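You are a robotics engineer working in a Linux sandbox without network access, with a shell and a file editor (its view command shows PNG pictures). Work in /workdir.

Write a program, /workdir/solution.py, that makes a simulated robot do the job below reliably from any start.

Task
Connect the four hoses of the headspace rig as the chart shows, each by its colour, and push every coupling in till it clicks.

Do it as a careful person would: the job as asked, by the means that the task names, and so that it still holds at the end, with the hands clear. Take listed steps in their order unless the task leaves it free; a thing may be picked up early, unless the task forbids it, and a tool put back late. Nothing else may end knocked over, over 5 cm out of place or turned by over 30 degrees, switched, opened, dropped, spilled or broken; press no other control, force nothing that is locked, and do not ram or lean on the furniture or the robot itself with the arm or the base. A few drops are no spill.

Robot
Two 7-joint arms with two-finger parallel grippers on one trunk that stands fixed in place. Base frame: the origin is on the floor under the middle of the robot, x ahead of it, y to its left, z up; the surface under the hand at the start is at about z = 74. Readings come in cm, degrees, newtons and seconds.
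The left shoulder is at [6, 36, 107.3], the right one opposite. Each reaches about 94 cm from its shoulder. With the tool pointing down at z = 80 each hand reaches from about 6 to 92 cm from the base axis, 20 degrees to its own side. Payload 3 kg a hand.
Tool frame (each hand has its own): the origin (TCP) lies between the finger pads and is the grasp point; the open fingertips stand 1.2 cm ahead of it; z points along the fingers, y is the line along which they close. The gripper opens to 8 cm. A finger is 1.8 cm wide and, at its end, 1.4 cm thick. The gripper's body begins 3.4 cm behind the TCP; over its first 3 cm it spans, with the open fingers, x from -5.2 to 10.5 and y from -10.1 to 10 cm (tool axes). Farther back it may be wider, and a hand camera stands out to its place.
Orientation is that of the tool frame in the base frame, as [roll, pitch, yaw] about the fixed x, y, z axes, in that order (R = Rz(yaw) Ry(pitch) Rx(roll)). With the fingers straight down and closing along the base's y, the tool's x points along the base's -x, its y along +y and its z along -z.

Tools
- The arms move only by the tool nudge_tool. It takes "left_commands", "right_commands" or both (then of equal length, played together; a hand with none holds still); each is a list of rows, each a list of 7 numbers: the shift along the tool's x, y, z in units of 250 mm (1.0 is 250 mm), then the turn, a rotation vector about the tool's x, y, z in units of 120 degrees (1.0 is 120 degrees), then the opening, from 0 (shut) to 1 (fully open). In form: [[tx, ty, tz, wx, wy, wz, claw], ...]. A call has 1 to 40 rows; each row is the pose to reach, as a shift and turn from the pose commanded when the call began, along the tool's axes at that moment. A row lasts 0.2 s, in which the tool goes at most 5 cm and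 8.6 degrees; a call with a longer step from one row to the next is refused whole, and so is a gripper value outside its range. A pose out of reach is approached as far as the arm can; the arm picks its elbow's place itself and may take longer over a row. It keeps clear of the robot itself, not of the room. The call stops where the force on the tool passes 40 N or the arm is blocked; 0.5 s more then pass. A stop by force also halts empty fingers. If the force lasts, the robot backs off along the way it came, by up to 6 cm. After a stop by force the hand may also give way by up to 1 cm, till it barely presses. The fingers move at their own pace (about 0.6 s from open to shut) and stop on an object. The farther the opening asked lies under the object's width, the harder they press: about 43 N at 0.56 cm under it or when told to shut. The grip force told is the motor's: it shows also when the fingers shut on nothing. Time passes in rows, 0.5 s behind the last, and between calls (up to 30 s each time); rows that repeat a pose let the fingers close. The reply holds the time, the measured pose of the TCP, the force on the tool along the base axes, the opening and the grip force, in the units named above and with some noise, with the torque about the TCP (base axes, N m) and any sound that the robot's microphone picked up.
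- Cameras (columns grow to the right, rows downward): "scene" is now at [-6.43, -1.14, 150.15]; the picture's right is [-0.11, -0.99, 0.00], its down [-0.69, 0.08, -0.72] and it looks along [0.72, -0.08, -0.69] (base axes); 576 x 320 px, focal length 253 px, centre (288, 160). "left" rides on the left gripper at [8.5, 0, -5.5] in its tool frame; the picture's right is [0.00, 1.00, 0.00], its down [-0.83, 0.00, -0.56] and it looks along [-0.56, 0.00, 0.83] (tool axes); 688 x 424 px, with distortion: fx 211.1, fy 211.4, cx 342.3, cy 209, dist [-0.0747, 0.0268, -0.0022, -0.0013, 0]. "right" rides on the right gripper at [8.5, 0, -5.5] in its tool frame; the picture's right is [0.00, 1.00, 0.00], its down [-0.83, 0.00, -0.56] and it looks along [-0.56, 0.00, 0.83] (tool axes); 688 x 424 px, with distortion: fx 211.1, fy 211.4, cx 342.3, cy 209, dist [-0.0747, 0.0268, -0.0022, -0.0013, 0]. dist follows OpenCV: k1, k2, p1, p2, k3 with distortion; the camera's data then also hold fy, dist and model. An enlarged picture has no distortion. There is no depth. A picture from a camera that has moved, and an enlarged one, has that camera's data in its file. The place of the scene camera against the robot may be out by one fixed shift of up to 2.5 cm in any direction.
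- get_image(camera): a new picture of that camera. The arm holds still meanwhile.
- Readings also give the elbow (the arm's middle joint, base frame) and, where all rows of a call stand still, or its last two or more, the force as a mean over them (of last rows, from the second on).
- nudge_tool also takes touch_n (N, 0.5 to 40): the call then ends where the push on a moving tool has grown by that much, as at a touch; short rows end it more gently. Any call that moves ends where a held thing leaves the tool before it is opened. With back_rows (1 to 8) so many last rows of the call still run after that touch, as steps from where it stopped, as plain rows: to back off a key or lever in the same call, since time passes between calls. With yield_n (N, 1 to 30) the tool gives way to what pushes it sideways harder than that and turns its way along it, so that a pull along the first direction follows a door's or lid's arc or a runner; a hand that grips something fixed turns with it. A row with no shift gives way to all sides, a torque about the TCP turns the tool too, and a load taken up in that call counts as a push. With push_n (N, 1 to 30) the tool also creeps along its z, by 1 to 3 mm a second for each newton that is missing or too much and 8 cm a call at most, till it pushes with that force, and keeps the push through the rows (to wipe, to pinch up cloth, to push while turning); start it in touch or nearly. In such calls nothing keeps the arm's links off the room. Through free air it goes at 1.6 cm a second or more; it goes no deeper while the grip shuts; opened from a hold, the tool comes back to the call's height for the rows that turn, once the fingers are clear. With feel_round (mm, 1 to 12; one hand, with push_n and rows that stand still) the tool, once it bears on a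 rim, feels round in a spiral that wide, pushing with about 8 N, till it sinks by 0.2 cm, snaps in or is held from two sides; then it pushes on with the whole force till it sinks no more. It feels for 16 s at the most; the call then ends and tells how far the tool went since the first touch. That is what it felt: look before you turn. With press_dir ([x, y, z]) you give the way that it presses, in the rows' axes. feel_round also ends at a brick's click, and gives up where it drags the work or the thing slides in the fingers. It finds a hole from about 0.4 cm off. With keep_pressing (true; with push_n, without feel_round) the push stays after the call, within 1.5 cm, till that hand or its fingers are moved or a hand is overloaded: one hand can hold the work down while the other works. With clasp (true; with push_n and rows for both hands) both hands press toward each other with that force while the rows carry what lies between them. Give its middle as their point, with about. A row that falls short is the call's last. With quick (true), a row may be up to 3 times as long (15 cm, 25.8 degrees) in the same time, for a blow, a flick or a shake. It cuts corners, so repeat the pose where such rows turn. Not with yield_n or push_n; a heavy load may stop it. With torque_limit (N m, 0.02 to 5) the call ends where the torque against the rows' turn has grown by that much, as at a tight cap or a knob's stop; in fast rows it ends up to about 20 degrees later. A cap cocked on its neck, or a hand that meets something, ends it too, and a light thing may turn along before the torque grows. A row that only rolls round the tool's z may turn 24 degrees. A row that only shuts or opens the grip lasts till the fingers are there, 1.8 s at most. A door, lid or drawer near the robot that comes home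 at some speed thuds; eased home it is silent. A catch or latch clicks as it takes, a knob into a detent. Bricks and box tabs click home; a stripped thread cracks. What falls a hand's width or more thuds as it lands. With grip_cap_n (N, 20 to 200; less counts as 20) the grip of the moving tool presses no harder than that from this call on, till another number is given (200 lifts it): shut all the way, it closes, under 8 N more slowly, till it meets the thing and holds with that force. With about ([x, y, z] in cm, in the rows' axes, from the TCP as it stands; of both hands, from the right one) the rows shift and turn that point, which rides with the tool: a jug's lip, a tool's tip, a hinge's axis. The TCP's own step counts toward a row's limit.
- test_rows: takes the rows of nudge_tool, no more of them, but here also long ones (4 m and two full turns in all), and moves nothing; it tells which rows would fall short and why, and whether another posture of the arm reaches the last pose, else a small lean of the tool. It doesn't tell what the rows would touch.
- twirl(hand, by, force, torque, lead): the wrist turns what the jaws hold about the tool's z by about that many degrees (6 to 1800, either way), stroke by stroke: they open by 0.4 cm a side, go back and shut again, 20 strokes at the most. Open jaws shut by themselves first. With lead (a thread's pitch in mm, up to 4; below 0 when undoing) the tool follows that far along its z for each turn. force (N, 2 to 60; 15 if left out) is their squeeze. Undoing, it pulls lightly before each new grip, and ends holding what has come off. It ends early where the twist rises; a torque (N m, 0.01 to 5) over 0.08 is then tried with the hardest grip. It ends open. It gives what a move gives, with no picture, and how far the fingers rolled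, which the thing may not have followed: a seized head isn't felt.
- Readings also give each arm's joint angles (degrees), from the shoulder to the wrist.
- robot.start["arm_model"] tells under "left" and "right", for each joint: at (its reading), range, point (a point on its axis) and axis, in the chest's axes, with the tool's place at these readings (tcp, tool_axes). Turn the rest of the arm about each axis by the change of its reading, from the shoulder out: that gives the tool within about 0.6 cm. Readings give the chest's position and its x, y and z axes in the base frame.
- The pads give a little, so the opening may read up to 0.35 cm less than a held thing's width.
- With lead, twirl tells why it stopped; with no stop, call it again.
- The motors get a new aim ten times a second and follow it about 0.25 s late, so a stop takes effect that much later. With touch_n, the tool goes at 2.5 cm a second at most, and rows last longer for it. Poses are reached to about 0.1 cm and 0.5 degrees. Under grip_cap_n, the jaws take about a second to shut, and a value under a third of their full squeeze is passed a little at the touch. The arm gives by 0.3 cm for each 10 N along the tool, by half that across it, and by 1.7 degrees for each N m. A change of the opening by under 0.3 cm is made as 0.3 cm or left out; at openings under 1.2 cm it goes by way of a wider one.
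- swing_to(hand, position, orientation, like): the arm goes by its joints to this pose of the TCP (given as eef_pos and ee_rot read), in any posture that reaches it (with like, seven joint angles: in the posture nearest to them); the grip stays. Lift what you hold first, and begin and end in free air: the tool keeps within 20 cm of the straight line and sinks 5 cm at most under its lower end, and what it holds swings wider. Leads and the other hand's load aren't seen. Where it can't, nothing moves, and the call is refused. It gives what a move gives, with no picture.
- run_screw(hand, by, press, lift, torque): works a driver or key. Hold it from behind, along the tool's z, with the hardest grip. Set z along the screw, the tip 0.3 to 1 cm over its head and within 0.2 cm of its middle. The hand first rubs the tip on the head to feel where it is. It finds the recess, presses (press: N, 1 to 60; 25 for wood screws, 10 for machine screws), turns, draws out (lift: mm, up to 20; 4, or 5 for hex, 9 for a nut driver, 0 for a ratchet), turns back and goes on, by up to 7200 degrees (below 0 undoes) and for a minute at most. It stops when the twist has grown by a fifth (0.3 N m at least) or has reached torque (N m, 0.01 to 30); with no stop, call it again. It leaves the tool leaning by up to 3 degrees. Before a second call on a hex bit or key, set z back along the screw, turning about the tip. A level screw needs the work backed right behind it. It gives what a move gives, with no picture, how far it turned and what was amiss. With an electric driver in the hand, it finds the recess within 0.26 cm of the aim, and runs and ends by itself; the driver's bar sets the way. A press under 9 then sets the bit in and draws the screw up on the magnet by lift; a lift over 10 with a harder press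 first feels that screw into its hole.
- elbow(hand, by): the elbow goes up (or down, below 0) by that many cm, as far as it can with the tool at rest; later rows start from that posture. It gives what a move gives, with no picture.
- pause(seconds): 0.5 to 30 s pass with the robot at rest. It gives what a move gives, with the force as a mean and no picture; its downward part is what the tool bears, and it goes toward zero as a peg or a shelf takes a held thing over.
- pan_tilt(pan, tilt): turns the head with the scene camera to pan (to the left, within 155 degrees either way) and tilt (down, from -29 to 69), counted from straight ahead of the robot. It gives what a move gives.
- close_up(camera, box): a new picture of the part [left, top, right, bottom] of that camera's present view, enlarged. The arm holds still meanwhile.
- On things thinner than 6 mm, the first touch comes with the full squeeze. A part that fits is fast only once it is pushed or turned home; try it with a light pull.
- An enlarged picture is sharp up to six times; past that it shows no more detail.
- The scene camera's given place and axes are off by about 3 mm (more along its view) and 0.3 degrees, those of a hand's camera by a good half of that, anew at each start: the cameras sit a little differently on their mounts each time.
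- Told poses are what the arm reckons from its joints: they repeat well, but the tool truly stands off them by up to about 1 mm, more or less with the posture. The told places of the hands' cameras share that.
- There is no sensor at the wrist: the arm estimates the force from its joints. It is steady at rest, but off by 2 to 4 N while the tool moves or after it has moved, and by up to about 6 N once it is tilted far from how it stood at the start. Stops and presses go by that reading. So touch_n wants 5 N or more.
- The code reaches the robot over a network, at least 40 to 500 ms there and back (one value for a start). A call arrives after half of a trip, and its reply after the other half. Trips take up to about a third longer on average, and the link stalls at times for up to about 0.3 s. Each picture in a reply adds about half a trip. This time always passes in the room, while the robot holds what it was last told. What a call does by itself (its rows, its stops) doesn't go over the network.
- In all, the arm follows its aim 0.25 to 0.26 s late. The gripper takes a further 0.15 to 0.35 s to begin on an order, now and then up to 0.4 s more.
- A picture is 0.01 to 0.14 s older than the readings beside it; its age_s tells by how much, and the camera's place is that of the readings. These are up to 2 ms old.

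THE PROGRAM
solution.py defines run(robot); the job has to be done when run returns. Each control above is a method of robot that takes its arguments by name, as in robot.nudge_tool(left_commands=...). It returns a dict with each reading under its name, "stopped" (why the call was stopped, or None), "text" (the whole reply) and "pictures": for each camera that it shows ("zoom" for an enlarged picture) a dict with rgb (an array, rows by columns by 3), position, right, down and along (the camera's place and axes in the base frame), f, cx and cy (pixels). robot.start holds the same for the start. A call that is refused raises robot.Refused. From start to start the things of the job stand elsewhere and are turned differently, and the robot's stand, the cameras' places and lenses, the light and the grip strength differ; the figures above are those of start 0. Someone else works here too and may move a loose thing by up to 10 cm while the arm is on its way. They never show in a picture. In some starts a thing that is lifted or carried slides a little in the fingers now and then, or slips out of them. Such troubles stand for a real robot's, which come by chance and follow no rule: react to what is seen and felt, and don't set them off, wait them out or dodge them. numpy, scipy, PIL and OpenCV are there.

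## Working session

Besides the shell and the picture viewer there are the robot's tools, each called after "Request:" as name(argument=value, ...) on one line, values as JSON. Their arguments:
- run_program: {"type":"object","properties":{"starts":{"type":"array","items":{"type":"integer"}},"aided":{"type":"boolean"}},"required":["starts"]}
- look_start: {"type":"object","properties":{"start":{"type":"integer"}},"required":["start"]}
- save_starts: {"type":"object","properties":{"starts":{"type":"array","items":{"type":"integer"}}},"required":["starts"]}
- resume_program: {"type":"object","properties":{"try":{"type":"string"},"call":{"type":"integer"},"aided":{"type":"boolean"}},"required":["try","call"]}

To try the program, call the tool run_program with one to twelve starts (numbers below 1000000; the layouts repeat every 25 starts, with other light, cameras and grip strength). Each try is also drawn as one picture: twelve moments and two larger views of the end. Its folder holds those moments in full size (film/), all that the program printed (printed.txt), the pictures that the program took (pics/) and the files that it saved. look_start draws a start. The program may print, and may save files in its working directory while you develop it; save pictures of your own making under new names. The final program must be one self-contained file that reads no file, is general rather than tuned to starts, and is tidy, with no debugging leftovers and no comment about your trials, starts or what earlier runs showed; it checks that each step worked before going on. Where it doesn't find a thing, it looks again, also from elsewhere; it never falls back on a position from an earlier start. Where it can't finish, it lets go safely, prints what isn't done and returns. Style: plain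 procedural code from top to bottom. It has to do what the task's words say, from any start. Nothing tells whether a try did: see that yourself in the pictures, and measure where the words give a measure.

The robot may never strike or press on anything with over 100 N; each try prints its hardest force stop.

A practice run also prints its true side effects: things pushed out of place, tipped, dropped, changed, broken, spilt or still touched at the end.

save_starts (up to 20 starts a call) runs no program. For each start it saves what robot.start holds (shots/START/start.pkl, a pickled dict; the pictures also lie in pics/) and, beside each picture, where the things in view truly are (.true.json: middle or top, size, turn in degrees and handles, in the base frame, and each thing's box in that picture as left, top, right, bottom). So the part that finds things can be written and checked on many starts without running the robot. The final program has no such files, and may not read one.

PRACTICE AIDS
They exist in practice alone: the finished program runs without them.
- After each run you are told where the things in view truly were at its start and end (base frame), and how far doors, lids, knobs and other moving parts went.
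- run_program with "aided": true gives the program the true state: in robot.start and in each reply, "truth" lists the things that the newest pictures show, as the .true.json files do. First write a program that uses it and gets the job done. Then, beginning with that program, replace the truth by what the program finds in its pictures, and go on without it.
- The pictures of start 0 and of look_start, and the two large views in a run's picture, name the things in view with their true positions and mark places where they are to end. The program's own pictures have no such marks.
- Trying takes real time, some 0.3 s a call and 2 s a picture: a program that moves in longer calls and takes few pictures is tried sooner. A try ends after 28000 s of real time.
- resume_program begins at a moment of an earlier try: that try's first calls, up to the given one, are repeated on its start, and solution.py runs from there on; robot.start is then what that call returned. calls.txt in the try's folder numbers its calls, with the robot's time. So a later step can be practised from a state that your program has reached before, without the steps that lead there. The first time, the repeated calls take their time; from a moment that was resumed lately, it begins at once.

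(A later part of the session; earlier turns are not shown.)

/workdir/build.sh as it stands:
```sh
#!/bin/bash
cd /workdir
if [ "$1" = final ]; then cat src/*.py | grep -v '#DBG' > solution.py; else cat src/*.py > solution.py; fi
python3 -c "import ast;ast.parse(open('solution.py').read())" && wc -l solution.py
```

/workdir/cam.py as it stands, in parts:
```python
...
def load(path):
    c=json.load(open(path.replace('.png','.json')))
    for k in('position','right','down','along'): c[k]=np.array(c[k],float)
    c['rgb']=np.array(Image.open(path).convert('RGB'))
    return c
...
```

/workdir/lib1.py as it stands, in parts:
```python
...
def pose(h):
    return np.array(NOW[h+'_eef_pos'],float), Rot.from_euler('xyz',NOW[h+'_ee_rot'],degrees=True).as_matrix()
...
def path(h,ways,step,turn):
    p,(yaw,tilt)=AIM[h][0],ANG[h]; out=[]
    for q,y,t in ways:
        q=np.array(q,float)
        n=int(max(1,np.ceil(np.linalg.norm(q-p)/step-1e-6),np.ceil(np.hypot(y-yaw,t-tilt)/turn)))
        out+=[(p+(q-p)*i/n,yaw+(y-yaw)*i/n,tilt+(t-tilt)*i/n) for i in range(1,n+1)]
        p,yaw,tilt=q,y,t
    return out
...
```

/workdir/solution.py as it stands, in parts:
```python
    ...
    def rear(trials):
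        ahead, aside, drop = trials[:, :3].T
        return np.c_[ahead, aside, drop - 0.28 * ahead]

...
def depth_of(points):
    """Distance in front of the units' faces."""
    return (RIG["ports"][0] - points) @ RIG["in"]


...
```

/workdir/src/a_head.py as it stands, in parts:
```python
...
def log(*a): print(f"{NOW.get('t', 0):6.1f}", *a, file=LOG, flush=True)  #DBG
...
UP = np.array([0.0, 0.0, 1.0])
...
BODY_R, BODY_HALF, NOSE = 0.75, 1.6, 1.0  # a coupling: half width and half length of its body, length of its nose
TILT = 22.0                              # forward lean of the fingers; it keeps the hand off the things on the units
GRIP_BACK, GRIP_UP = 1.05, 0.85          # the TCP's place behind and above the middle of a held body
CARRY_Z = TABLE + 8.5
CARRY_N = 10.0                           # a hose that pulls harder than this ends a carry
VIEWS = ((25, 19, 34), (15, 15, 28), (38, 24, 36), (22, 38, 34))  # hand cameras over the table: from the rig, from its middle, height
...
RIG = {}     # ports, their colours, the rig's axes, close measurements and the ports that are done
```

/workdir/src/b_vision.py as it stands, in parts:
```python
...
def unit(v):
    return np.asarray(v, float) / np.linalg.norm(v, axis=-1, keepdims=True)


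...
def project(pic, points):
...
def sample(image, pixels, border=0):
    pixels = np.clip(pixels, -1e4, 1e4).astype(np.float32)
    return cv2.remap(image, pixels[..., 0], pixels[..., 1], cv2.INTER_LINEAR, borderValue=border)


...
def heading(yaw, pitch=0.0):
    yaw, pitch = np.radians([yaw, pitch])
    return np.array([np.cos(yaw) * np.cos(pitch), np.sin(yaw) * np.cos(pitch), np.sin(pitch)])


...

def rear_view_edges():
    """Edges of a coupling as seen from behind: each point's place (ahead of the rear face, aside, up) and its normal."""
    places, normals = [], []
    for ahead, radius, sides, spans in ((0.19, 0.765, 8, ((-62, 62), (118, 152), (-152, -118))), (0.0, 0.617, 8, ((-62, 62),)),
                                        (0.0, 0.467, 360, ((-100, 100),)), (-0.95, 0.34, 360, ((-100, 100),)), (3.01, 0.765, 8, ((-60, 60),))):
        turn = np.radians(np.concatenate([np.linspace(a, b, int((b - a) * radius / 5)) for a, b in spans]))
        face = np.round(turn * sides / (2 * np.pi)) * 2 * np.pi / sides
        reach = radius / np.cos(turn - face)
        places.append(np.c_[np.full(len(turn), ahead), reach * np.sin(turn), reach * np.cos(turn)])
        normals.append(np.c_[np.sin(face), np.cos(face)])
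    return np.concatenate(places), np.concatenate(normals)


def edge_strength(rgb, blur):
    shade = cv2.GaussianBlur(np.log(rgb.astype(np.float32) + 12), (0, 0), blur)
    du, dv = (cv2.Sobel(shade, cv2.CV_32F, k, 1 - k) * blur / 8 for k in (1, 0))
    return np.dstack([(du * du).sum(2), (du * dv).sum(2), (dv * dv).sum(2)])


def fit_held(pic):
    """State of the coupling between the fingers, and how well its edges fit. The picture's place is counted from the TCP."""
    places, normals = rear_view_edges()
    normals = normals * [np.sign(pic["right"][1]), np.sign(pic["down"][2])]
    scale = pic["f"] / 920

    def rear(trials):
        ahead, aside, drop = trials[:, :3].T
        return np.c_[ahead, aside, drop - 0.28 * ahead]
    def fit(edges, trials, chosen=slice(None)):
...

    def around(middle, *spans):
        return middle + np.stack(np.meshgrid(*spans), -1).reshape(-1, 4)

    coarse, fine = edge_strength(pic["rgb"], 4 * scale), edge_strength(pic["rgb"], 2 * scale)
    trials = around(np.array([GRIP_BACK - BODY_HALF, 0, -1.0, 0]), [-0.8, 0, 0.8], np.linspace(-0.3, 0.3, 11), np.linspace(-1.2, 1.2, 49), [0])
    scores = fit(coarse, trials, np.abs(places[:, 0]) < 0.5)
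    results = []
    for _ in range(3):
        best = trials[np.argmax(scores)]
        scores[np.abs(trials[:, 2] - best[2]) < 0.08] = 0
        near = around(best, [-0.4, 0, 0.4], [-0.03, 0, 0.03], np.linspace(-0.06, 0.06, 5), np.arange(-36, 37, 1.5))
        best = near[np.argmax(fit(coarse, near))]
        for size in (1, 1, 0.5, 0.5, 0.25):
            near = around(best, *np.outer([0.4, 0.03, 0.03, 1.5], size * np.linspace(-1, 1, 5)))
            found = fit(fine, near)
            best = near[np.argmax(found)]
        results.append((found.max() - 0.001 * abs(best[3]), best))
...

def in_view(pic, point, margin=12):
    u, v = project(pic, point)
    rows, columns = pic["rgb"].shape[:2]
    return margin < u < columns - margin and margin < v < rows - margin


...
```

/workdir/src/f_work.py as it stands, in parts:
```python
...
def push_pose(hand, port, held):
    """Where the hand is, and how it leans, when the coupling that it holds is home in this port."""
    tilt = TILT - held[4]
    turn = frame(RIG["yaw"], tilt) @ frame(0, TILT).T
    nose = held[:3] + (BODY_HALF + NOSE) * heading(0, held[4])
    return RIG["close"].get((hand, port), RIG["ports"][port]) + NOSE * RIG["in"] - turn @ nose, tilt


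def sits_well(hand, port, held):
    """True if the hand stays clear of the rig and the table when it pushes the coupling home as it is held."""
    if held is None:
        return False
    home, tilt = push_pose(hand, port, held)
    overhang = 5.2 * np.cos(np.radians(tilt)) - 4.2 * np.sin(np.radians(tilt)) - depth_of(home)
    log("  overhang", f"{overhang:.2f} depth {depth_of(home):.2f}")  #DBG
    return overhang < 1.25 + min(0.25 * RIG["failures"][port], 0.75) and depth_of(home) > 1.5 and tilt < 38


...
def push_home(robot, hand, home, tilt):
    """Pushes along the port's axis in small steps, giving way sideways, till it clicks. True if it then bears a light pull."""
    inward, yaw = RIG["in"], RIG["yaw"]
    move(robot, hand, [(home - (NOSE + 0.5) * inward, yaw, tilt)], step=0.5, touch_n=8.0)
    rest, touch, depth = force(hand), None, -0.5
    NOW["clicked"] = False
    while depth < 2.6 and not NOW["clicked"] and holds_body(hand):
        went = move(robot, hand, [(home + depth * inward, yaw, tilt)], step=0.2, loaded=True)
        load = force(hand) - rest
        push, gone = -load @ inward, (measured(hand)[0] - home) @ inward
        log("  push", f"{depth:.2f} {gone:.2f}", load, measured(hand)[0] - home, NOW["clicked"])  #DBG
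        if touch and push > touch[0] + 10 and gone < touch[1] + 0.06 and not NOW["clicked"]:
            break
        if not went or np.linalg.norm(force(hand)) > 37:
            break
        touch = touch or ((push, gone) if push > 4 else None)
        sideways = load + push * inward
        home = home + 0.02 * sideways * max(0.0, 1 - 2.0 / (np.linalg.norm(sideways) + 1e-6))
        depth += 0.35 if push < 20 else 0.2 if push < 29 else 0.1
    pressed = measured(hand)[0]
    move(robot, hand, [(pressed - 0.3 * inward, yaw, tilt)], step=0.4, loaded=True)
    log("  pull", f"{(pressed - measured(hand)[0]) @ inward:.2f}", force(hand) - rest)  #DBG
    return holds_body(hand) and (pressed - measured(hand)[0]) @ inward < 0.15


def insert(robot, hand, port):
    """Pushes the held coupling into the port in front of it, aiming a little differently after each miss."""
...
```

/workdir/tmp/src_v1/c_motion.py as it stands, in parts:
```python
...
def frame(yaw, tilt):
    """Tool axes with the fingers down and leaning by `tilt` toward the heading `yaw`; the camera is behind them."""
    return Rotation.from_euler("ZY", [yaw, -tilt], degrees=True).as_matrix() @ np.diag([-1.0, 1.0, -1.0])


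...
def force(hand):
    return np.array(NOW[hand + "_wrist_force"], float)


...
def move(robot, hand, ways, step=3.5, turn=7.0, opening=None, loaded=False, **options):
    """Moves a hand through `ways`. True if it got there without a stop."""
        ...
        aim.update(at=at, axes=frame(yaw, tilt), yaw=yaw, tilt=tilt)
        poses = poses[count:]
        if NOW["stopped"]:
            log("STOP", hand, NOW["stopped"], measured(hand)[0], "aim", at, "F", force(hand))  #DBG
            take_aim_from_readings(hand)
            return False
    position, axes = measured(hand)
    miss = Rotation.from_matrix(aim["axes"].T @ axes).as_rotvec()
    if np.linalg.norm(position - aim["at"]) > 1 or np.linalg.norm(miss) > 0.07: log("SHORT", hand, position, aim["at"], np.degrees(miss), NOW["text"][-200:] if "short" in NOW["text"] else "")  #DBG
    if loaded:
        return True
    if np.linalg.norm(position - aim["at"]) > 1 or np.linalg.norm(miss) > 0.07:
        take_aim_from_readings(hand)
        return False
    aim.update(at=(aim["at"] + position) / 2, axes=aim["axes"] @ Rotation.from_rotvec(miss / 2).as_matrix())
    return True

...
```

View /workdir/tmp/m.png

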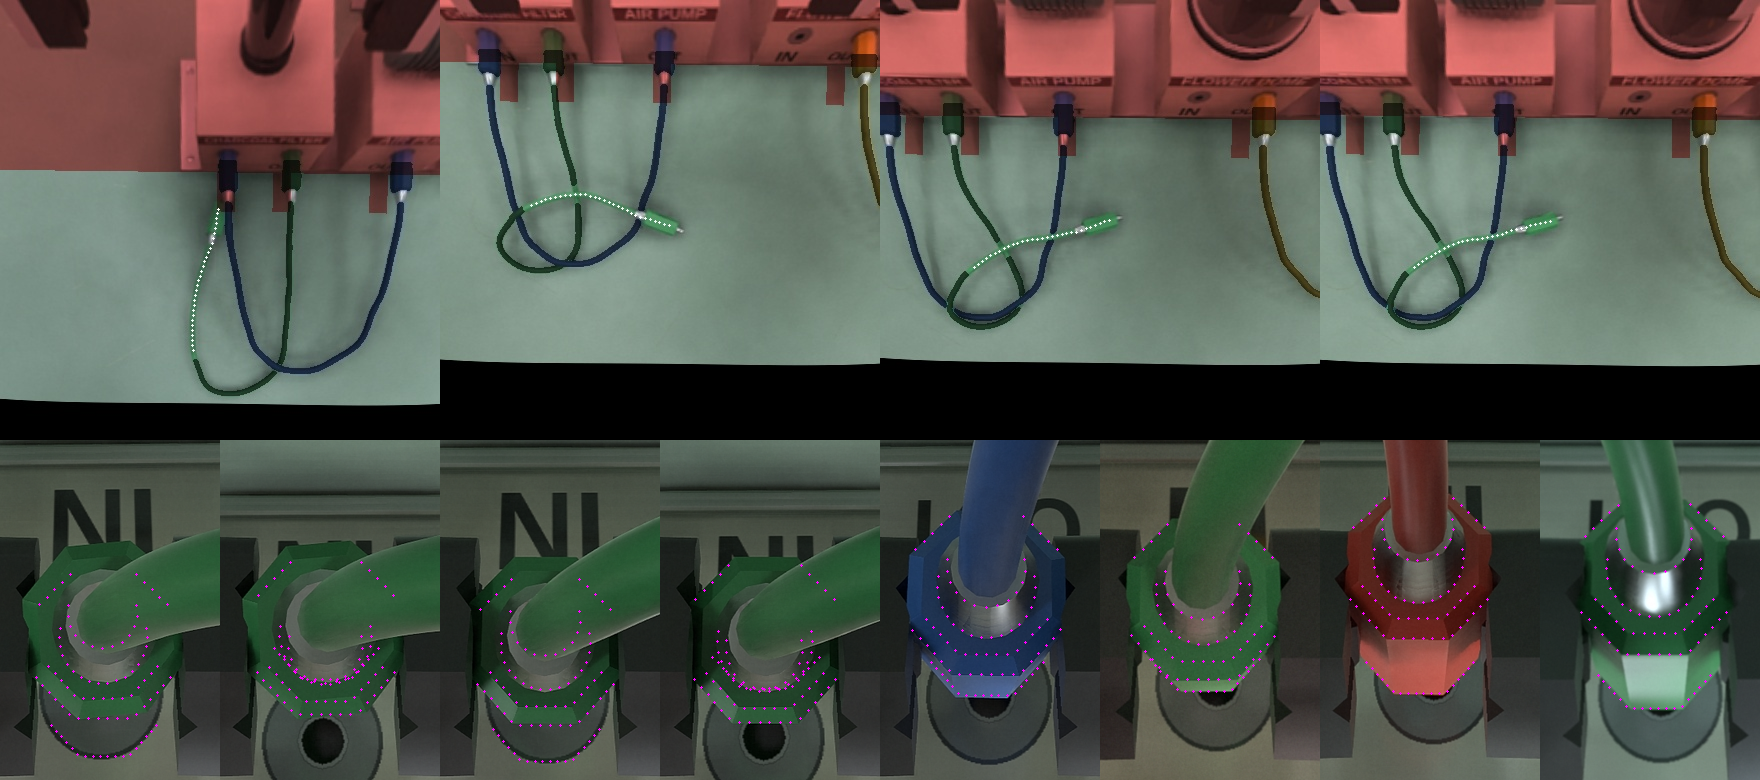

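```bash
cd /workdir; grep -E " (49|5[0-4])\.[0-9] " runs/010_start3/calls.txt; cat > tmp/exp.py <<'EOF'
import numpy as np
from scipy.spatial.transform import Rotation
DY,DZ,DT,WIG=VARIANT
def run(robot):
    r=robot.start
    R=Rotation.from_euler("xyz",r["right_ee_rot"],degrees=True).as_matrix()
    f0=np.array(r["right_wrist_force"]); p0=np.array(r["right_eef_pos"])
    def go(ds):
        return robot.nudge_tool(right_commands=[[*(R.T@np.array(d)/25),0,0,0,0] for d in ds])
    if DT:
        robot.nudge_tool(right_commands=[[0,0,0,0,DT/120,0,0]],about=list(R.T@[3.7,0,-0.9]))
        R=R@Rotation.from_rotvec([0,DT,0],degrees=True).as_matrix()
    go([[0.2,DY,DZ],[0.4,DY,DZ],[0.6,DY,DZ],[0.8,DY,DZ]])
    out=[]
    for i in range(14):
        w=0.12*WIG
        r=go([[0.15,0,0]] if not WIG or i<4 else [[0.04,w,0],[0.08,0,w],[0.12,-w,0],[0.15,0,-w],[0.15,0,0]])
        f=np.array(r["right_wrist_force"])-f0
        out.append(f"{r['right_eef_pos'][0]:.2f}:({-f[0]:.0f},{f[1]:.0f},{f[2]:.0f})")
        if "snap" in r["text"] or r["stopped"]: break
    print(p0," ".join(out),"snap" in r["text"])
EOF
sed 's/VARIANT/0,0,0,0/' tmp/exp.py > solution.py
```

```text
33 49.1 s nudge_tool
34 49.5 s close_up
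35 51.3 s nudge_tool
36 53.3 s nudge_tool
37 54.5 s nudge_tool
```

Request:
resume_program(try="010_start3", call=35)

```text
start 3: the program ran to its end; ended at 64 s after 12 calls; force stops 0; side effects: hs red hose a is still touched; picture: runs/011_start3/film.png
truly, at the start (base frame, cm): blue hose middle [54.1, -4.2, 74.4]; blue hose coupling middle [66.9, -6.3, 74.7], turned -122.0 degrees; blue hose coupling middle [61.7, -14.3, 74.7], turned -120.0 degrees; green hose middle [52.1, 16.0, 74.4]; green hose coupling middle [62.2, 23.9, 74.7], turned -75.0 degrees; green hose coupling middle [64.8, 14.3, 74.7], turned -75.0 degrees; yellow hose middle [54.3, 2.5, 74.6]; yellow hose coupling middle [64.4, 9.9, 74.7], turned -75.0 degrees; yellow hose coupling middle [66.6, 3.1, 74.8], turned -66.0 degrees; red hose middle [58.5, -31.9, 74.4]; red hose coupling middle [70.0, -26.2, 74.7], turned -86.0 degrees; red hose coupling middle [70.7, -36.2, 74.7], turned -86.0 degrees
truly, at the end (base frame, cm): blue hose middle [54.1, -4.2, 74.4]; blue hose coupling middle [66.9, -6.3, 74.7], turned -122.0 degrees; blue hose coupling middle [61.7, -14.3, 74.7], turned -120.0 degrees; green hose middle [52.1, 16.0, 74.4]; green hose coupling middle [62.2, 23.9, 74.7], turned -75.0 degrees; green hose coupling middle [64.8, 14.3, 74.7], turned -75.0 degrees; yellow hose middle [54.3, 2.5, 74.6]; yellow hose coupling middle [64.4, 9.9, 74.7], turned -75.0 degrees; yellow hose coupling middle [66.6, 3.1, 74.8], turned -66.0 degrees; red hose middle [61.4, -25.3, 75.4]; red hose coupling middle [74.4, -19.0, 78.2], turned -90.0 degrees; red hose coupling middle [70.8, -35.9, 74.7], turned -108.0 degrees; square flacon middle [65.0, -56.5,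 78.5], turned -90.0 degrees; leather sleeve middle [55.0, -57.5, 75.8], turned -90.0 degrees
[ 71.92 -19.06  79.  ] 72.67:(4,-1,-1) 72.76:(7,-1,-1) 72.86:(8,0,0) 72.90:(13,-0,1) 72.91:(17,-1,2) 73.00:(18,-2,2) 73.03:(20,-2,2) 73.04:(26,-2,4) 73.04:(29,-3,5) 73.26:(27,-3,4) 73.49:(25,-4,4) True
```

```bash
cd /workdir; sed 's/VARIANT/0,0.15,0,0/' tmp/exp.py > solution.py
```

```text
(no output)
```

Request:
resume_program(try="010_start3", call=35)

```text
start 3: the program ran to its end; ended at 62 s after 10 calls; force stops 0; side effects: hs red hose a is still touched; picture: runs/012_start3/film.png
truly, at the start (base frame, cm): blue hose middle [54.1, -4.2, 74.4]; blue hose coupling middle [66.9, -6.3, 74.7], turned -122.0 degrees; blue hose coupling middle [61.7, -14.3, 74.7], turned -120.0 degrees; green hose middle [52.1, 16.0, 74.4]; green hose coupling middle [62.2, 23.9, 74.7], turned -75.0 degrees; green hose coupling middle [64.8, 14.3, 74.7], turned -75.0 degrees; yellow hose middle [54.3, 2.5, 74.6]; yellow hose coupling middle [64.4, 9.9, 74.7], turned -75.0 degrees; yellow hose coupling middle [66.6, 3.1, 74.8], turned -66.0 degrees; red hose middle [58.5, -31.9, 74.4]; red hose coupling middle [70.0, -26.2, 74.7], turned -86.0 degrees; red hose coupling middle [70.7, -36.2, 74.7], turned -86.0 degrees
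truly, at the end (base frame, cm): blue hose middle [54.1, -4.2, 74.4]; blue hose coupling middle [66.9, -6.3, 74.7], turned -122.0 degrees; blue hose coupling middle [61.7, -14.3, 74.7], turned -120.0 degrees; green hose middle [52.1, 16.0, 74.4]; green hose coupling middle [62.2, 23.9, 74.7], turned -75.0 degrees; green hose coupling middle [64.8, 14.3, 74.7], turned -75.0 degrees; yellow hose middle [54.3, 2.5, 74.6]; yellow hose coupling middle [64.4, 9.9, 74.7], turned -75.0 degrees; yellow hose coupling middle [66.6, 3.1, 74.8], turned -66.0 degrees; red hose middle [61.3, -25.3, 75.4]; red hose coupling middle [74.3, -19.0, 78.3], turned -90.0 degrees; red hose coupling middle [70.8, -35.9, 74.7], turned -109.0 degrees; square flacon middle [65.0, -56.5, 78.5], turned -90.0 degrees; leather sleeve middle [55.0, -57.5, 75.8], turned -90.0 degrees
[ 71.92 -19.06  79.  ] 72.68:(6,-2,-2) 72.71:(8,-2,-2) 72.86:(10,-1,-1) 72.86:(14,-2,0) 72.93:(18,-2,2) 72.94:(20,-2,2) 73.04:(22,-2,1) 73.29:(20,-1,1) 73.41:(20,-2,1) True
```

```bash
cd /workdir; sed 's/VARIANT/0,0,0,1/' tmp/exp.py > solution.py
```

```text
(no output)
```

Request:
resume_program(try="010_start3", call=35)

```text
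start 3: the program ran to its end; ended at 71 s after 13 calls; force stops 0; side effects: hs red hose a is still touched; picture: runs/013_start3/film.png
truly, at the start (base frame, cm): blue hose middle [54.1, -4.2, 74.4]; blue hose coupling middle [66.9, -6.3, 74.7], turned -122.0 degrees; blue hose coupling middle [61.7, -14.3, 74.7], turned -120.0 degrees; green hose middle [52.1, 16.0, 74.4]; green hose coupling middle [62.2, 23.9, 74.7], turned -75.0 degrees; green hose coupling middle [64.8, 14.3, 74.7], turned -75.0 degrees; yellow hose middle [54.3, 2.5, 74.6]; yellow hose coupling middle [64.4, 9.9, 74.7], turned -75.0 degrees; yellow hose coupling middle [66.6, 3.1, 74.8], turned -66.0 degrees; red hose middle [58.5, -31.9, 74.4]; red hose coupling middle [70.0, -26.2, 74.7], turned -86.0 degrees; red hose coupling middle [70.7, -36.2, 74.7], turned -86.0 degrees
truly, at the end (base frame, cm): blue hose middle [54.1, -4.2, 74.4]; blue hose coupling middle [66.9, -6.3, 74.7], turned -122.0 degrees; blue hose coupling middle [61.7, -14.3, 74.7], turned -120.0 degrees; green hose middle [52.1, 16.0, 74.4]; green hose coupling middle [62.2, 23.9, 74.7], turned -75.0 degrees; green hose coupling middle [64.8, 14.3, 74.7], turned -75.0 degrees; yellow hose middle [54.3, 2.5, 74.6]; yellow hose coupling middle [64.4, 9.9, 74.7], turned -75.0 degrees; yellow hose coupling middle [66.6, 3.1, 74.8], turned -66.0 degrees; red hose middle [61.4, -25.3, 75.3]; red hose coupling middle [74.4, -19.0, 78.2], turned -90.0 degrees; red hose coupling middle [70.8, -35.9, 74.7], turned -109.0 degrees; square flacon middle [65.0, -56.5, 78.5], turned -90.0 degrees; leather sleeve middle [55.0, -57.5, 75.8], turned -90.0 degrees
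[ 71.92 -19.06  79.  ] 72.67:(4,-1,-1) 72.76:(7,-1,-1) 72.86:(9,-1,-0) 72.87:(14,-1,1) 72.93:(18,-2,4) 72.95:(20,-2,4) 73.20:(17,-3,3) 73.25:(21,-3,4) 73.28:(24,-3,5) 73.30:(30,-4,6) 73.33:(32,-5,5) 73.54:(32,-4,4) True
```

```bash
cd /workdir && python3 - <<'EOF'
import re
s=open('src/b_vision.py').read()
a=s.index('def rear_view_edges'); b=s.index('def edge_strength')
s=s[:a]+'''def rear_view_edges():
    """Edges of a coupling as seen from behind: places (ahead of the rear face, aside, up) and outward normals."""
    places, normals = [], []
    for ahead, radius, sides, spans in ((0.19, 0.765, 8, ((-62, 62), (118, 156), (-156, -118))), (0.0, 0.617, 8, ((-62, 62),)),
                                        (0.0, 0.467, 360, ((-100, 100),)), (-0.95, 0.34, 360, ((-110, 110),)), (3.01, 0.765, 8, ((-60, 60),))):
        turn = np.radians(np.concatenate([np.linspace(a, b, int((b - a) * radius / 5)) for a, b in spans]))
        face = np.round(turn * sides / (2 * np.pi)) * 2 * np.pi / sides
        reach = radius / np.cos(turn - face)
        places.append(np.c_[np.full(len(turn), ahead), reach * np.sin(turn), reach * np.cos(turn)])
        normals.append(np.c_[0 * face, np.sin(face), np.cos(face)])
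    return np.concatenate(places), np.concatenate(normals)


'''+s[b:]
a=s.index('def fit_held'); b=s.index('def in_view')
s=s[:a]+'''def held_poses(trials):
    """Middles of the rear face and axes for rows of (ahead, aside, height of the line of sight, yaw, pitch, roll)."""
    rears = np.c_[trials[:, :2], trials[:, 2] - 0.28 * trials[:, 0]]
    return rears, Rotation.from_euler("ZYX", trials[:, 3:] * [1, -1, 1], degrees=True).as_matrix()


def held_scores(pic, edges, trials, places, normals):
    """How well the picture's edges run along those of the coupling that face the camera, for each trial pose."""
    rears, axes = held_poses(trials)
    points, outward = rears[:, None] + places @ axes.transpose(0, 2, 1), normals @ axes.transpose(0, 2, 1)
    shown = (places[:, 0] < 1) | (np.sum(outward * (pic["position"] - points), axis=2) > 0.3)
    nu, nv = np.moveaxis(unit(outward @ np.c_[pic["right"], pic["down"]]), -1, 0)
    uu, uv, vv = np.moveaxis(sample(edges, project(pic, points)), -1, 0)
    across, along = (np.sqrt(np.maximum(uu * a * a + 2 * uv * a * b + vv * b * b, 0)) for a, b in ((nu, nv), (nv, -nu)))
    strength = np.maximum(across - along, 0)
    return np.sum(shown * strength / (strength + 0.05), axis=1) / shown.sum(axis=1)


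def around(middle, *spans):
    return middle + np.stack(np.meshgrid(*spans), -1).reshape(-1, len(middle))


def fit_held(pic):
    """State of the coupling between the fingers, and how well its edges fit. The picture's place is counted from the TCP."""
    places, normals = rear_view_edges()
    coarse, fine = (edge_strength(pic["rgb"], blur * pic["f"] / 920) for blur in (4, 2))
    trials = around(np.array([GRIP_BACK - BODY_HALF, 0, -1.0, 0, 0, 0]), [-1.2, -0.6, 0, 0.6, 1.2], np.linspace(-0.3, 0.3, 11), np.linspace(-1.2, 1.2, 49), [0], [0], [0])
    face = np.abs(places[:, 0]) < 0.5
    scores = held_scores(pic, coarse, trials, places[face], normals[face])
    results = []
    for _ in range(4):
        start = trials[np.argmax(scores)]
        scores[(np.abs(trials[:, 2] - start[2]) < 0.08) & (np.abs(trials[:, 0] - start[0]) < 0.9)] = 0
        for pitches in (np.arange(-36, -10, 2.0), np.arange(-10, 37, 1.5)):
            near = around(start, [-0.3, 0, 0.3], [-0.03, 0, 0.03], [-0.04, 0, 0.04], [-4, 0, 4], pitches, [0])
            best = near[np.argmax(held_scores(pic, coarse, near, places, normals))]
            for size in (1, 1, 1, 1, 0.5, 0.5, 0.25):
                near = around(best, *np.outer([0.25, 0.02, 0.02, 1.5, 1.2, 4.0], size * np.array([-1, 0, 1])))
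                found = held_scores(pic, fine, near, places, normals)
                best = near[np.argmax(found)]
            results.append((found.max() - 0.002 * np.abs(best[3:5]).sum(), best))
    score, best = max(results, key=lambda r: r[0])
    fit_held.last = best  #DBG
    return np.r_[held_poses(best[None])[0][0] + BODY_HALF * heading(*best[3:5]), best[3:5]], score


'''+s[b:]
open('src/b_vision.py','w').write(s)

s=open('src/f_work.py').read()
s=s.replace('''    tilt = TILT - held[4]
    turn = frame(RIG["yaw"], tilt) @ frame(0, TILT).T
    nose = held[:3] + (BODY_HALF + NOSE) * heading(0, held[4])
''','''    tilt = min(TILT - held[4], 38.0)
    turn = frame(RIG["yaw"], tilt) @ frame(0, TILT).T
    nose = held[:3] + (BODY_HALF + NOSE) * heading(*held[3:5])
''')
s=s.replace('''depth_of(home) > 1.5 and tilt < 38''','''depth_of(home) > 1.5 and TILT - held[4] < tilt + 8''')
s=s.replace('''    rest, touch, depth = force(hand), None, -0.5
''','''    rest, touch, depth, push = force(hand), None, -0.5, 0.0
''')
s=s.replace('''went = move(robot, hand, [(home + depth * inward, yaw, tilt)], step=0.2, loaded=True)''','''went = move(robot, hand, [(home + depth * inward + SAG * push * UP, yaw, tilt)], step=0.2, loaded=True)''')
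s=s.replace('''home = home + 0.02 * sideways * max(0.0, 1 - 2.0 / (np.linalg.norm(sideways) + 1e-6))''','''home = home + 0.02 * sideways * max(0.0, 1 - 1.5 / (np.linalg.norm(sideways) + 1e-6))''')
open('src/f_work.py','w').write(s)
s=open('src/a_head.py').read()
s=s.replace('''CARRY_N = ''','''SAG = 0.009                              # cm that a leaning hand gives downward for each newton of a level push
CARRY_N = ''')
open('src/a_head.py','w').write(s)
s=open('src/c_motion.py').read()
s=s.replace('''    if np.linalg.norm(position - aim["at"]) > 1 or np.linalg.norm(miss) > 0.07: log(''','''    if not loaded and (np.linalg.norm(position - aim["at"]) > 1 or np.linalg.norm(miss) > 0.07): log(''')
open('src/c_motion.py','w').write(s)
EOF
./build.sh
cat > showheld.py <<'EOF'
import sys,pickle,glob,os,time
os.chdir('/workdir/tmp'); sys.path.insert(0,'/workdir')
import solution as S, numpy as np, cv2
os.chdir('/workdir')
tiles=[]
for f in sys.argv[1:]:
    pic,white=pickle.load(open(f,'rb'))
    t0=time.time(); st,sh=S.fit_held(pic)
    im=pic['rgb'].copy()
    pl,_=S.rear_view_edges(); r,ax=S.held_poses(S.fit_held.last[None])
    for p in S.project(pic,r[0]+pl@ax[0].T): cv2.circle(im,tuple(int(v) for v in p),1,(255,0,255),-1)
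    print(f[5:].replace('_held',''),st,'roll',S.fit_held.last[5],round(sh,2),'nose',(st[:3]+2.6*S.heading(*st[3:5]))[1:],'%.1fs'%(time.time()-t0))
    tiles.append(im[40:380,234:454])
n=8
while len(tiles)%n and len(tiles)>n: tiles.append(tiles[0]*0)
cv2.imwrite('tmp/m.png',np.vstack([np.hstack(tiles[i:i+n]) for i in range(0,len(tiles),n)])[...,::-1])
EOF
R=runs/010_start2; python3 showheld.py $(ls $R/d*held* | tail -4) $(ls $R/d*held* | sed -n 2p) $(ls runs/010_start0/d*held* | sed -n 6p) $(ls runs/010_start3/d*held* | sed -n '1p;6p') $(ls runs/008_start1/d*held* | sed -n '2p;8p;14p;19p;22p;23p') $(ls runs/010_start12/d*held* | sed -n '6p;7p')
```

```text
1164 solution.py
010_start2/d0512.5_right.pkl [  0.55  -0.15  -0.61  -2.12 -16.9 ] roll -7.0 0.54 nose [-0.24 -1.37] 0.9s
010_start2/d0525.8_right.pkl [  0.54  -0.08  -0.46   0.   -10.  ] roll -6.0 0.57 nose [-0.08 -0.91] 1.0s
010_start2/d0618.4_right.pkl [ 1.89 -0.05 -0.32  0.    0.8 ] roll -3.0 0.57 nose [-0.05 -0.29] 0.8s
010_start2/d0628.9_right.pkl [ 3.17  0.01 -0.83  2.5  -4.  ] roll -1.0 0.54 nose [ 0.12 -1.01] 0.8s
010_start2/d0128.0_right.pkl [ 0.49 -0.05 -0.67 -0.75 -5.2 ] roll 0.0 0.68 nose [-0.08 -0.9 ] 0.9s
010_start0/d0289.1_right.pkl [ 0.92 -0.07 -0.74  0.   -7.3 ] roll -2.0 0.62 nose [-0.07 -1.07] 0.9s
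010_start3/d0049.1_right.pkl [ 1.19 -0.11 -0.93  0.    1.1 ] roll 0.0 0.77 nose [-0.11 -0.88] 0.9s
010_start3/d0325.8_left.pkl [ 0.82  0.11 -0.74  0.75  1.1 ] roll 2.0 0.73 nose [ 0.14 -0.69] 0.8s
008_start1/d0057.2_left_blue.pkl [ 0.81  0.05 -0.53  0.    0.8 ] roll -2.0 0.75 nose [ 0.05 -0.49] 0.9s
008_start1/d0161.8_right_red.pkl [ 1.19  0.06 -0.99 -0.38  0.8 ] roll 1.0 0.77 nose [ 0.04 -0.95] 0.9s
008_start1/d0270.2_right_yellow.pkl [ 1.56  0.02 -0.93 -0.75  0.5 ] roll -1.0 0.76 nose [-0.01 -0.91] 0.9s
008_start1/d0356.6_left_green.pkl [ 0.99  0.1  -0.97  0.75  2.9 ] roll 1.0 0.71 nose [ 0.13 -0.84] 0.8s
008_start1/d0408.7_left_green.pkl [ 0.7   0.02 -0.43 -1.12 -1.9 ] roll 0.0 0.68 nose [-0.03 -0.51] 0.9s
008_start1/d0414.7_left_green.pkl [ 0.71  0.05 -0.42 -0.75 -1.9 ] roll 3.0 0.71 nose [ 0.02 -0.51] 0.8s
010_start12/d0325.1_right.pkl [ 1.31 -0.09 -1.22  0.75  0.5 ] roll 7.0 0.73 nose [-0.06 -1.2 ] 0.8s
010_start12/d0376.9_right.pkl [ 1.32 -0.11 -0.89  0.75 -3.1 ] roll -2.0 0.73 nose [-0.08 -1.03] 0.9s
```

View /workdir/tmp/m.png

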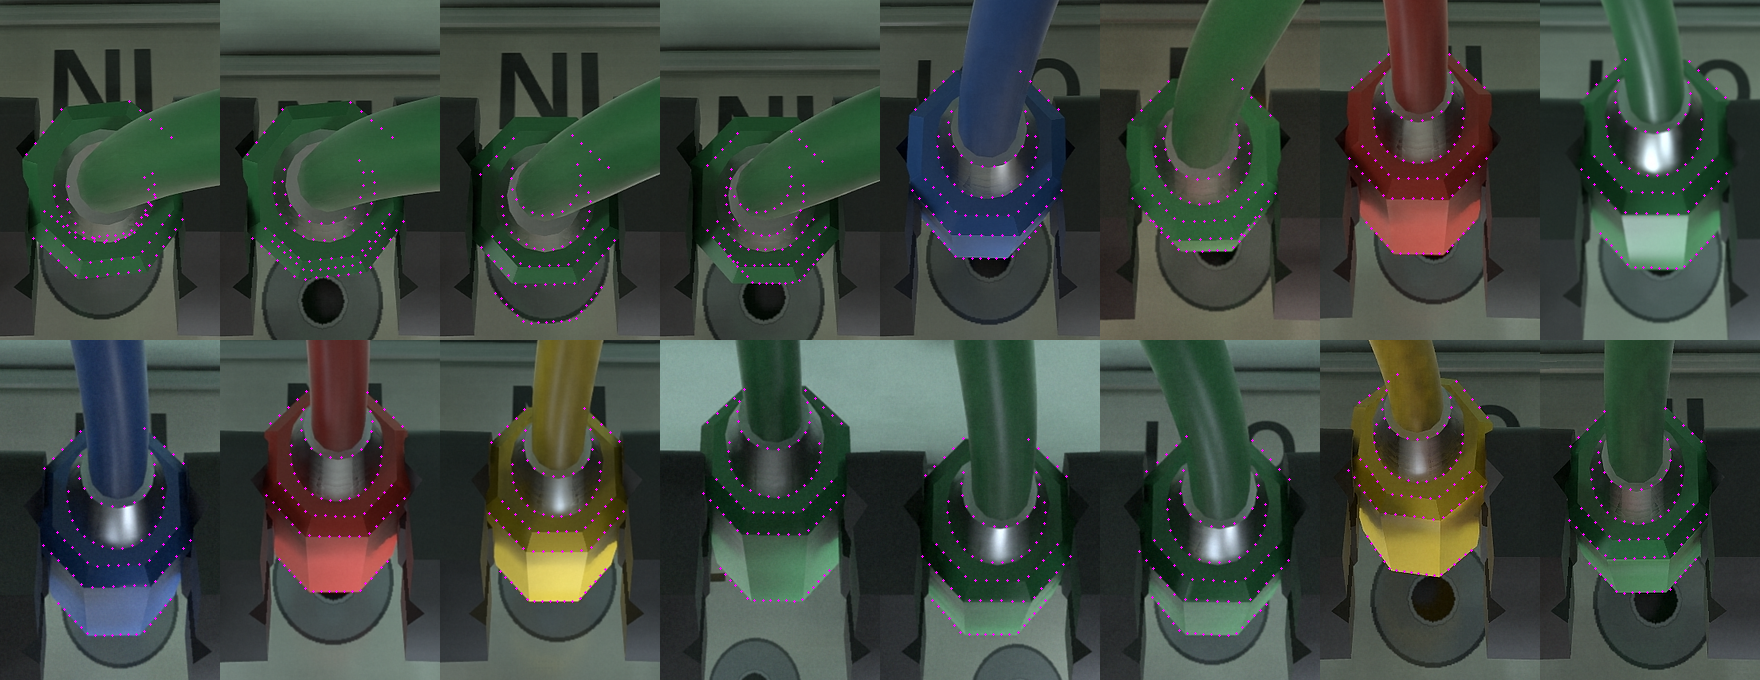

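```bash
cd /workdir && cat > t6.py <<'EOF'
import sys,pickle,glob,os,time
os.chdir('/workdir/tmp'); sys.path.insert(0,'/workdir')
import solution as S, numpy as np, cv2
os.chdir('/workdir')
T=[]
for f,hyp in(('d0512.5',None),('d0628.9',None),('d0628.9',[1.14,-.05,-.65,0,-16])):
    pic,white=pickle.load(open(f'runs/010_start2/{f}_held_right.pkl','rb'))
    im=cv2.resize(np.clip(pic['rgb']*1.8,0,255).astype(np.uint8),None,fx=2.5,fy=2.5,interpolation=cv2.INTER_CUBIC)
    if hyp:
        pl,n=S.rear_view_edges(); rear=np.array(hyp[:3])-1.6*S.heading(*hyp[3:])
        tr=np.array([[rear[0],rear[1],rear[2]+.28*rear[0],hyp[3],hyp[4],0]]); r,ax=S.held_poses(tr)
        print(S.held_scores(pic,S.edge_strength(pic['rgb'],2),tr,pl,n))
        for p in S.project(pic,r[0]+pl@ax[0].T): cv2.circle(im,tuple(int(v*2.5) for v in p),2,(255,0,255),-1)
    T.append(im[300:950,570:1150])
cv2.imwrite('tmp/m.png',np.hstack(T)[...,::-1])
EOF
python3 t6.py
```

```text
[0.55]
```

View /workdir/tmp/m.png

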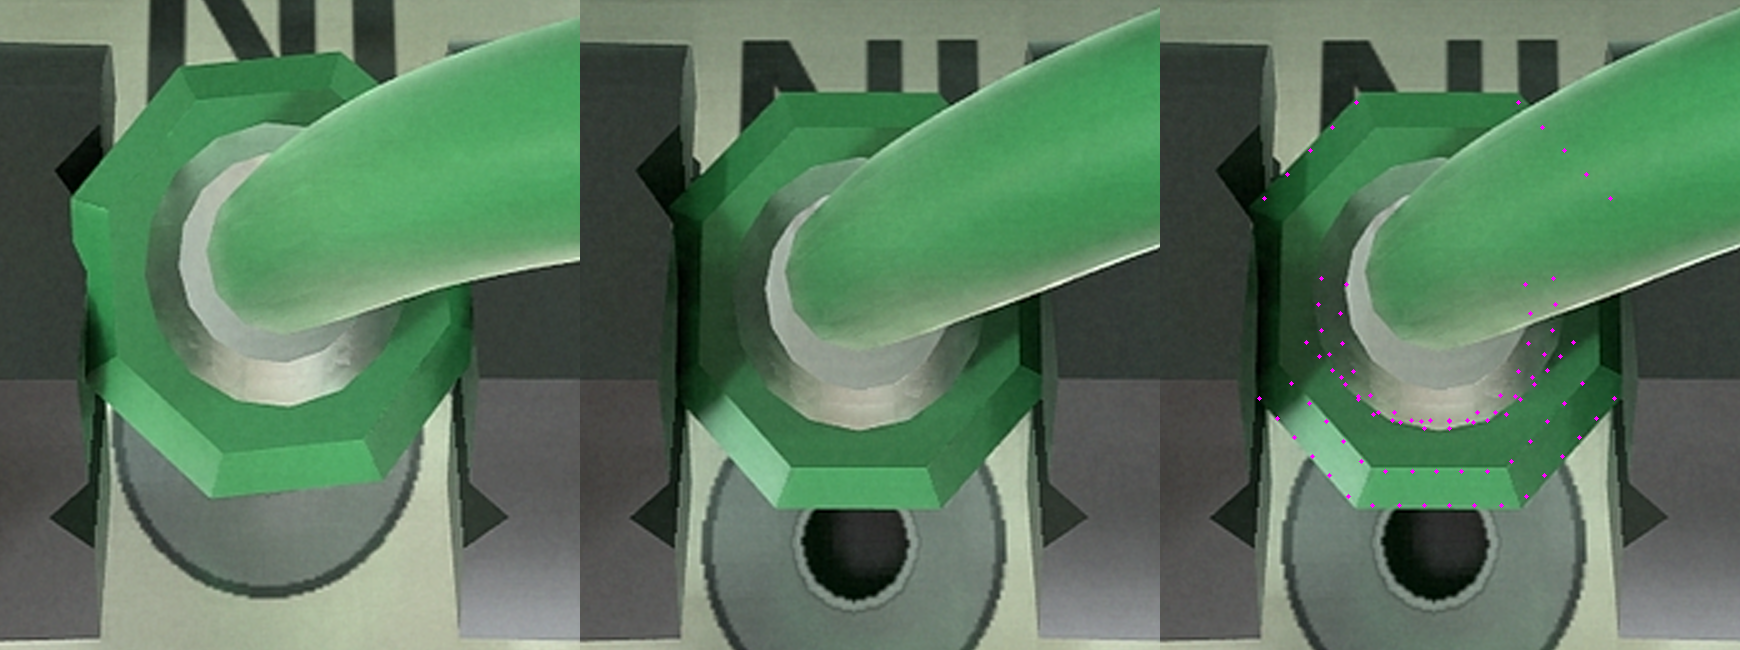

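```bash
cd /workdir && python3 - <<'EOF'
s=open('src/b_vision.py').read()
a=s.index('    for ahead, radius, sides, spans in'); b=s.index('        turn = np.radians(np.concatenate([np.linspace(a, b, int((b - a) * radius')
s=s[:a]+'''    for ahead, radius, sides, spans in ((0.19, 0.765, 8, ((-62, 62), (118, 242))), (0.0, 0.617, 8, ((-62, 62), (130, 230))),
                                        (0.0, 0.467, 360, ((-130, 130),)), (-0.95, 0.34, 360, ((-130, 130),)),
                                        (-0.95, 0.268, 360, ((-110, 110),)), (3.01, 0.765, 8, ((-60, 60),))):
'''+s[b:]
s=s.replace("int((b - a) * radius / 5))","int((b - a) * (radius + 0.3) / 8))")
s=s.replace("results.append((found.max() - 0.002 * np.abs(best[3:5]).sum(), best))","results.append((found.max() - 0.001 * np.abs(best[3:5]).sum() - 0.02 * abs(best[0] + BODY_HALF - GRIP_BACK), best))")
s=s.replace("for pitches in (np.arange(-36, -10, 2.0), np.arange(-10, 37, 1.5)):","for pitches in (np.arange(-36, -16, 2.0), np.arange(-16, -7, 1.5), np.arange(-7, 37, 1.5)):")
s=s.replace("    for _ in range(4):\n        start = trials","    for _ in range(3):\n        start = trials")
open('src/b_vision.py','w').write(s)
EOF
./build.sh; R=runs/010_start2; python3 showheld.py $(ls $R/d*held* | tail -4) $(ls $R/d*held* | sed -n 2p) $(ls runs/010_start0/d*held* | sed -n 6p) $(ls runs/010_start3/d*held* | sed -n '1p;6p') $(ls runs/008_start1/d*held* | sed -n '2p;8p;14p;19p;22p;23p') $(ls runs/010_start12/d*held* | sed -n '6p;7p')
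```

```text
1165 solution.py
010_start2/d0512.5_right.pkl [ 1.77 -0.1  -0.33 -0.38  0.5 ] roll -5.0 0.44 nose [-0.11 -0.3 ] 1.0s
010_start2/d0525.8_right.pkl [ 1.34 -0.05 -0.51  0.38 -7.3 ] roll -3.0 0.43 nose [-0.04 -0.84] 1.0s
010_start2/d0618.4_right.pkl [  0.85  -0.12  -0.65  -1.88 -17.3 ] roll -4.0 0.46 nose [-0.2  -1.42] 1.0s
010_start2/d0628.9_right.pkl [ 1.03 -0.09 -0.48 -1.5  -9.7 ] roll -2.0 0.48 nose [-0.16 -0.92] 1.0s
010_start2/d0128.0_right.pkl [ 0.63 -0.05 -0.7  -0.75 -5.2 ] roll 0.0 0.55 nose [-0.08 -0.94] 0.9s
010_start0/d0289.1_right.pkl [ 0.86 -0.05 -0.73  0.75 -7.3 ] roll 0.0 0.52 nose [-0.02 -1.06] 0.9s
010_start3/d0049.1_right.pkl [ 1.27 -0.12 -0.94 -0.38  1.4 ] roll 1.0 0.65 nose [-0.13 -0.88] 1.1s
010_start3/d0325.8_left.pkl [ 0.95  0.12 -0.75  0.75  1.4 ] roll -1.0 0.62 nose [ 0.15 -0.69] 1.0s
008_start1/d0057.2_left_blue.pkl [ 0.86  0.06 -0.53  0.    1.1 ] roll 0.0 0.64 nose [ 0.06 -0.48] 1.0s
008_start1/d0161.8_right_red.pkl [ 1.25  0.05 -1.   -0.75  0.8 ] roll 0.0 0.66 nose [ 0.02 -0.96] 1.1s
008_start1/d0270.2_right_yellow.pkl [ 1.5   0.01 -0.92 -0.75  0.5 ] roll -2.0 0.62 nose [-0.02 -0.9 ] 0.9s
008_start1/d0356.6_left_green.pkl [ 0.92  0.12 -0.96  1.12  2.9 ] roll 1.0 0.65 nose [ 0.17 -0.82] 1.1s
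008_start1/d0408.7_left_green.pkl [ 0.72  0.01 -0.43 -1.5  -1.9 ] roll -3.0 0.58 nose [-0.05 -0.51] 1.1s
008_start1/d0414.7_left_green.pkl [ 0.8   0.04 -0.43 -1.12 -1.9 ] roll -1.0 0.62 nose [-0.01 -0.52] 1.0s
010_start12/d0325.1_right.pkl [ 1.31 -0.09 -1.22  0.75  0.5 ] roll 8.0 0.65 nose [-0.06 -1.2 ] 1.0s
010_start12/d0376.9_right.pkl [ 1.28 -0.11 -0.89  0.38 -3.4 ] roll 0.0 0.62 nose [-0.09 -1.04] 1.0s
```

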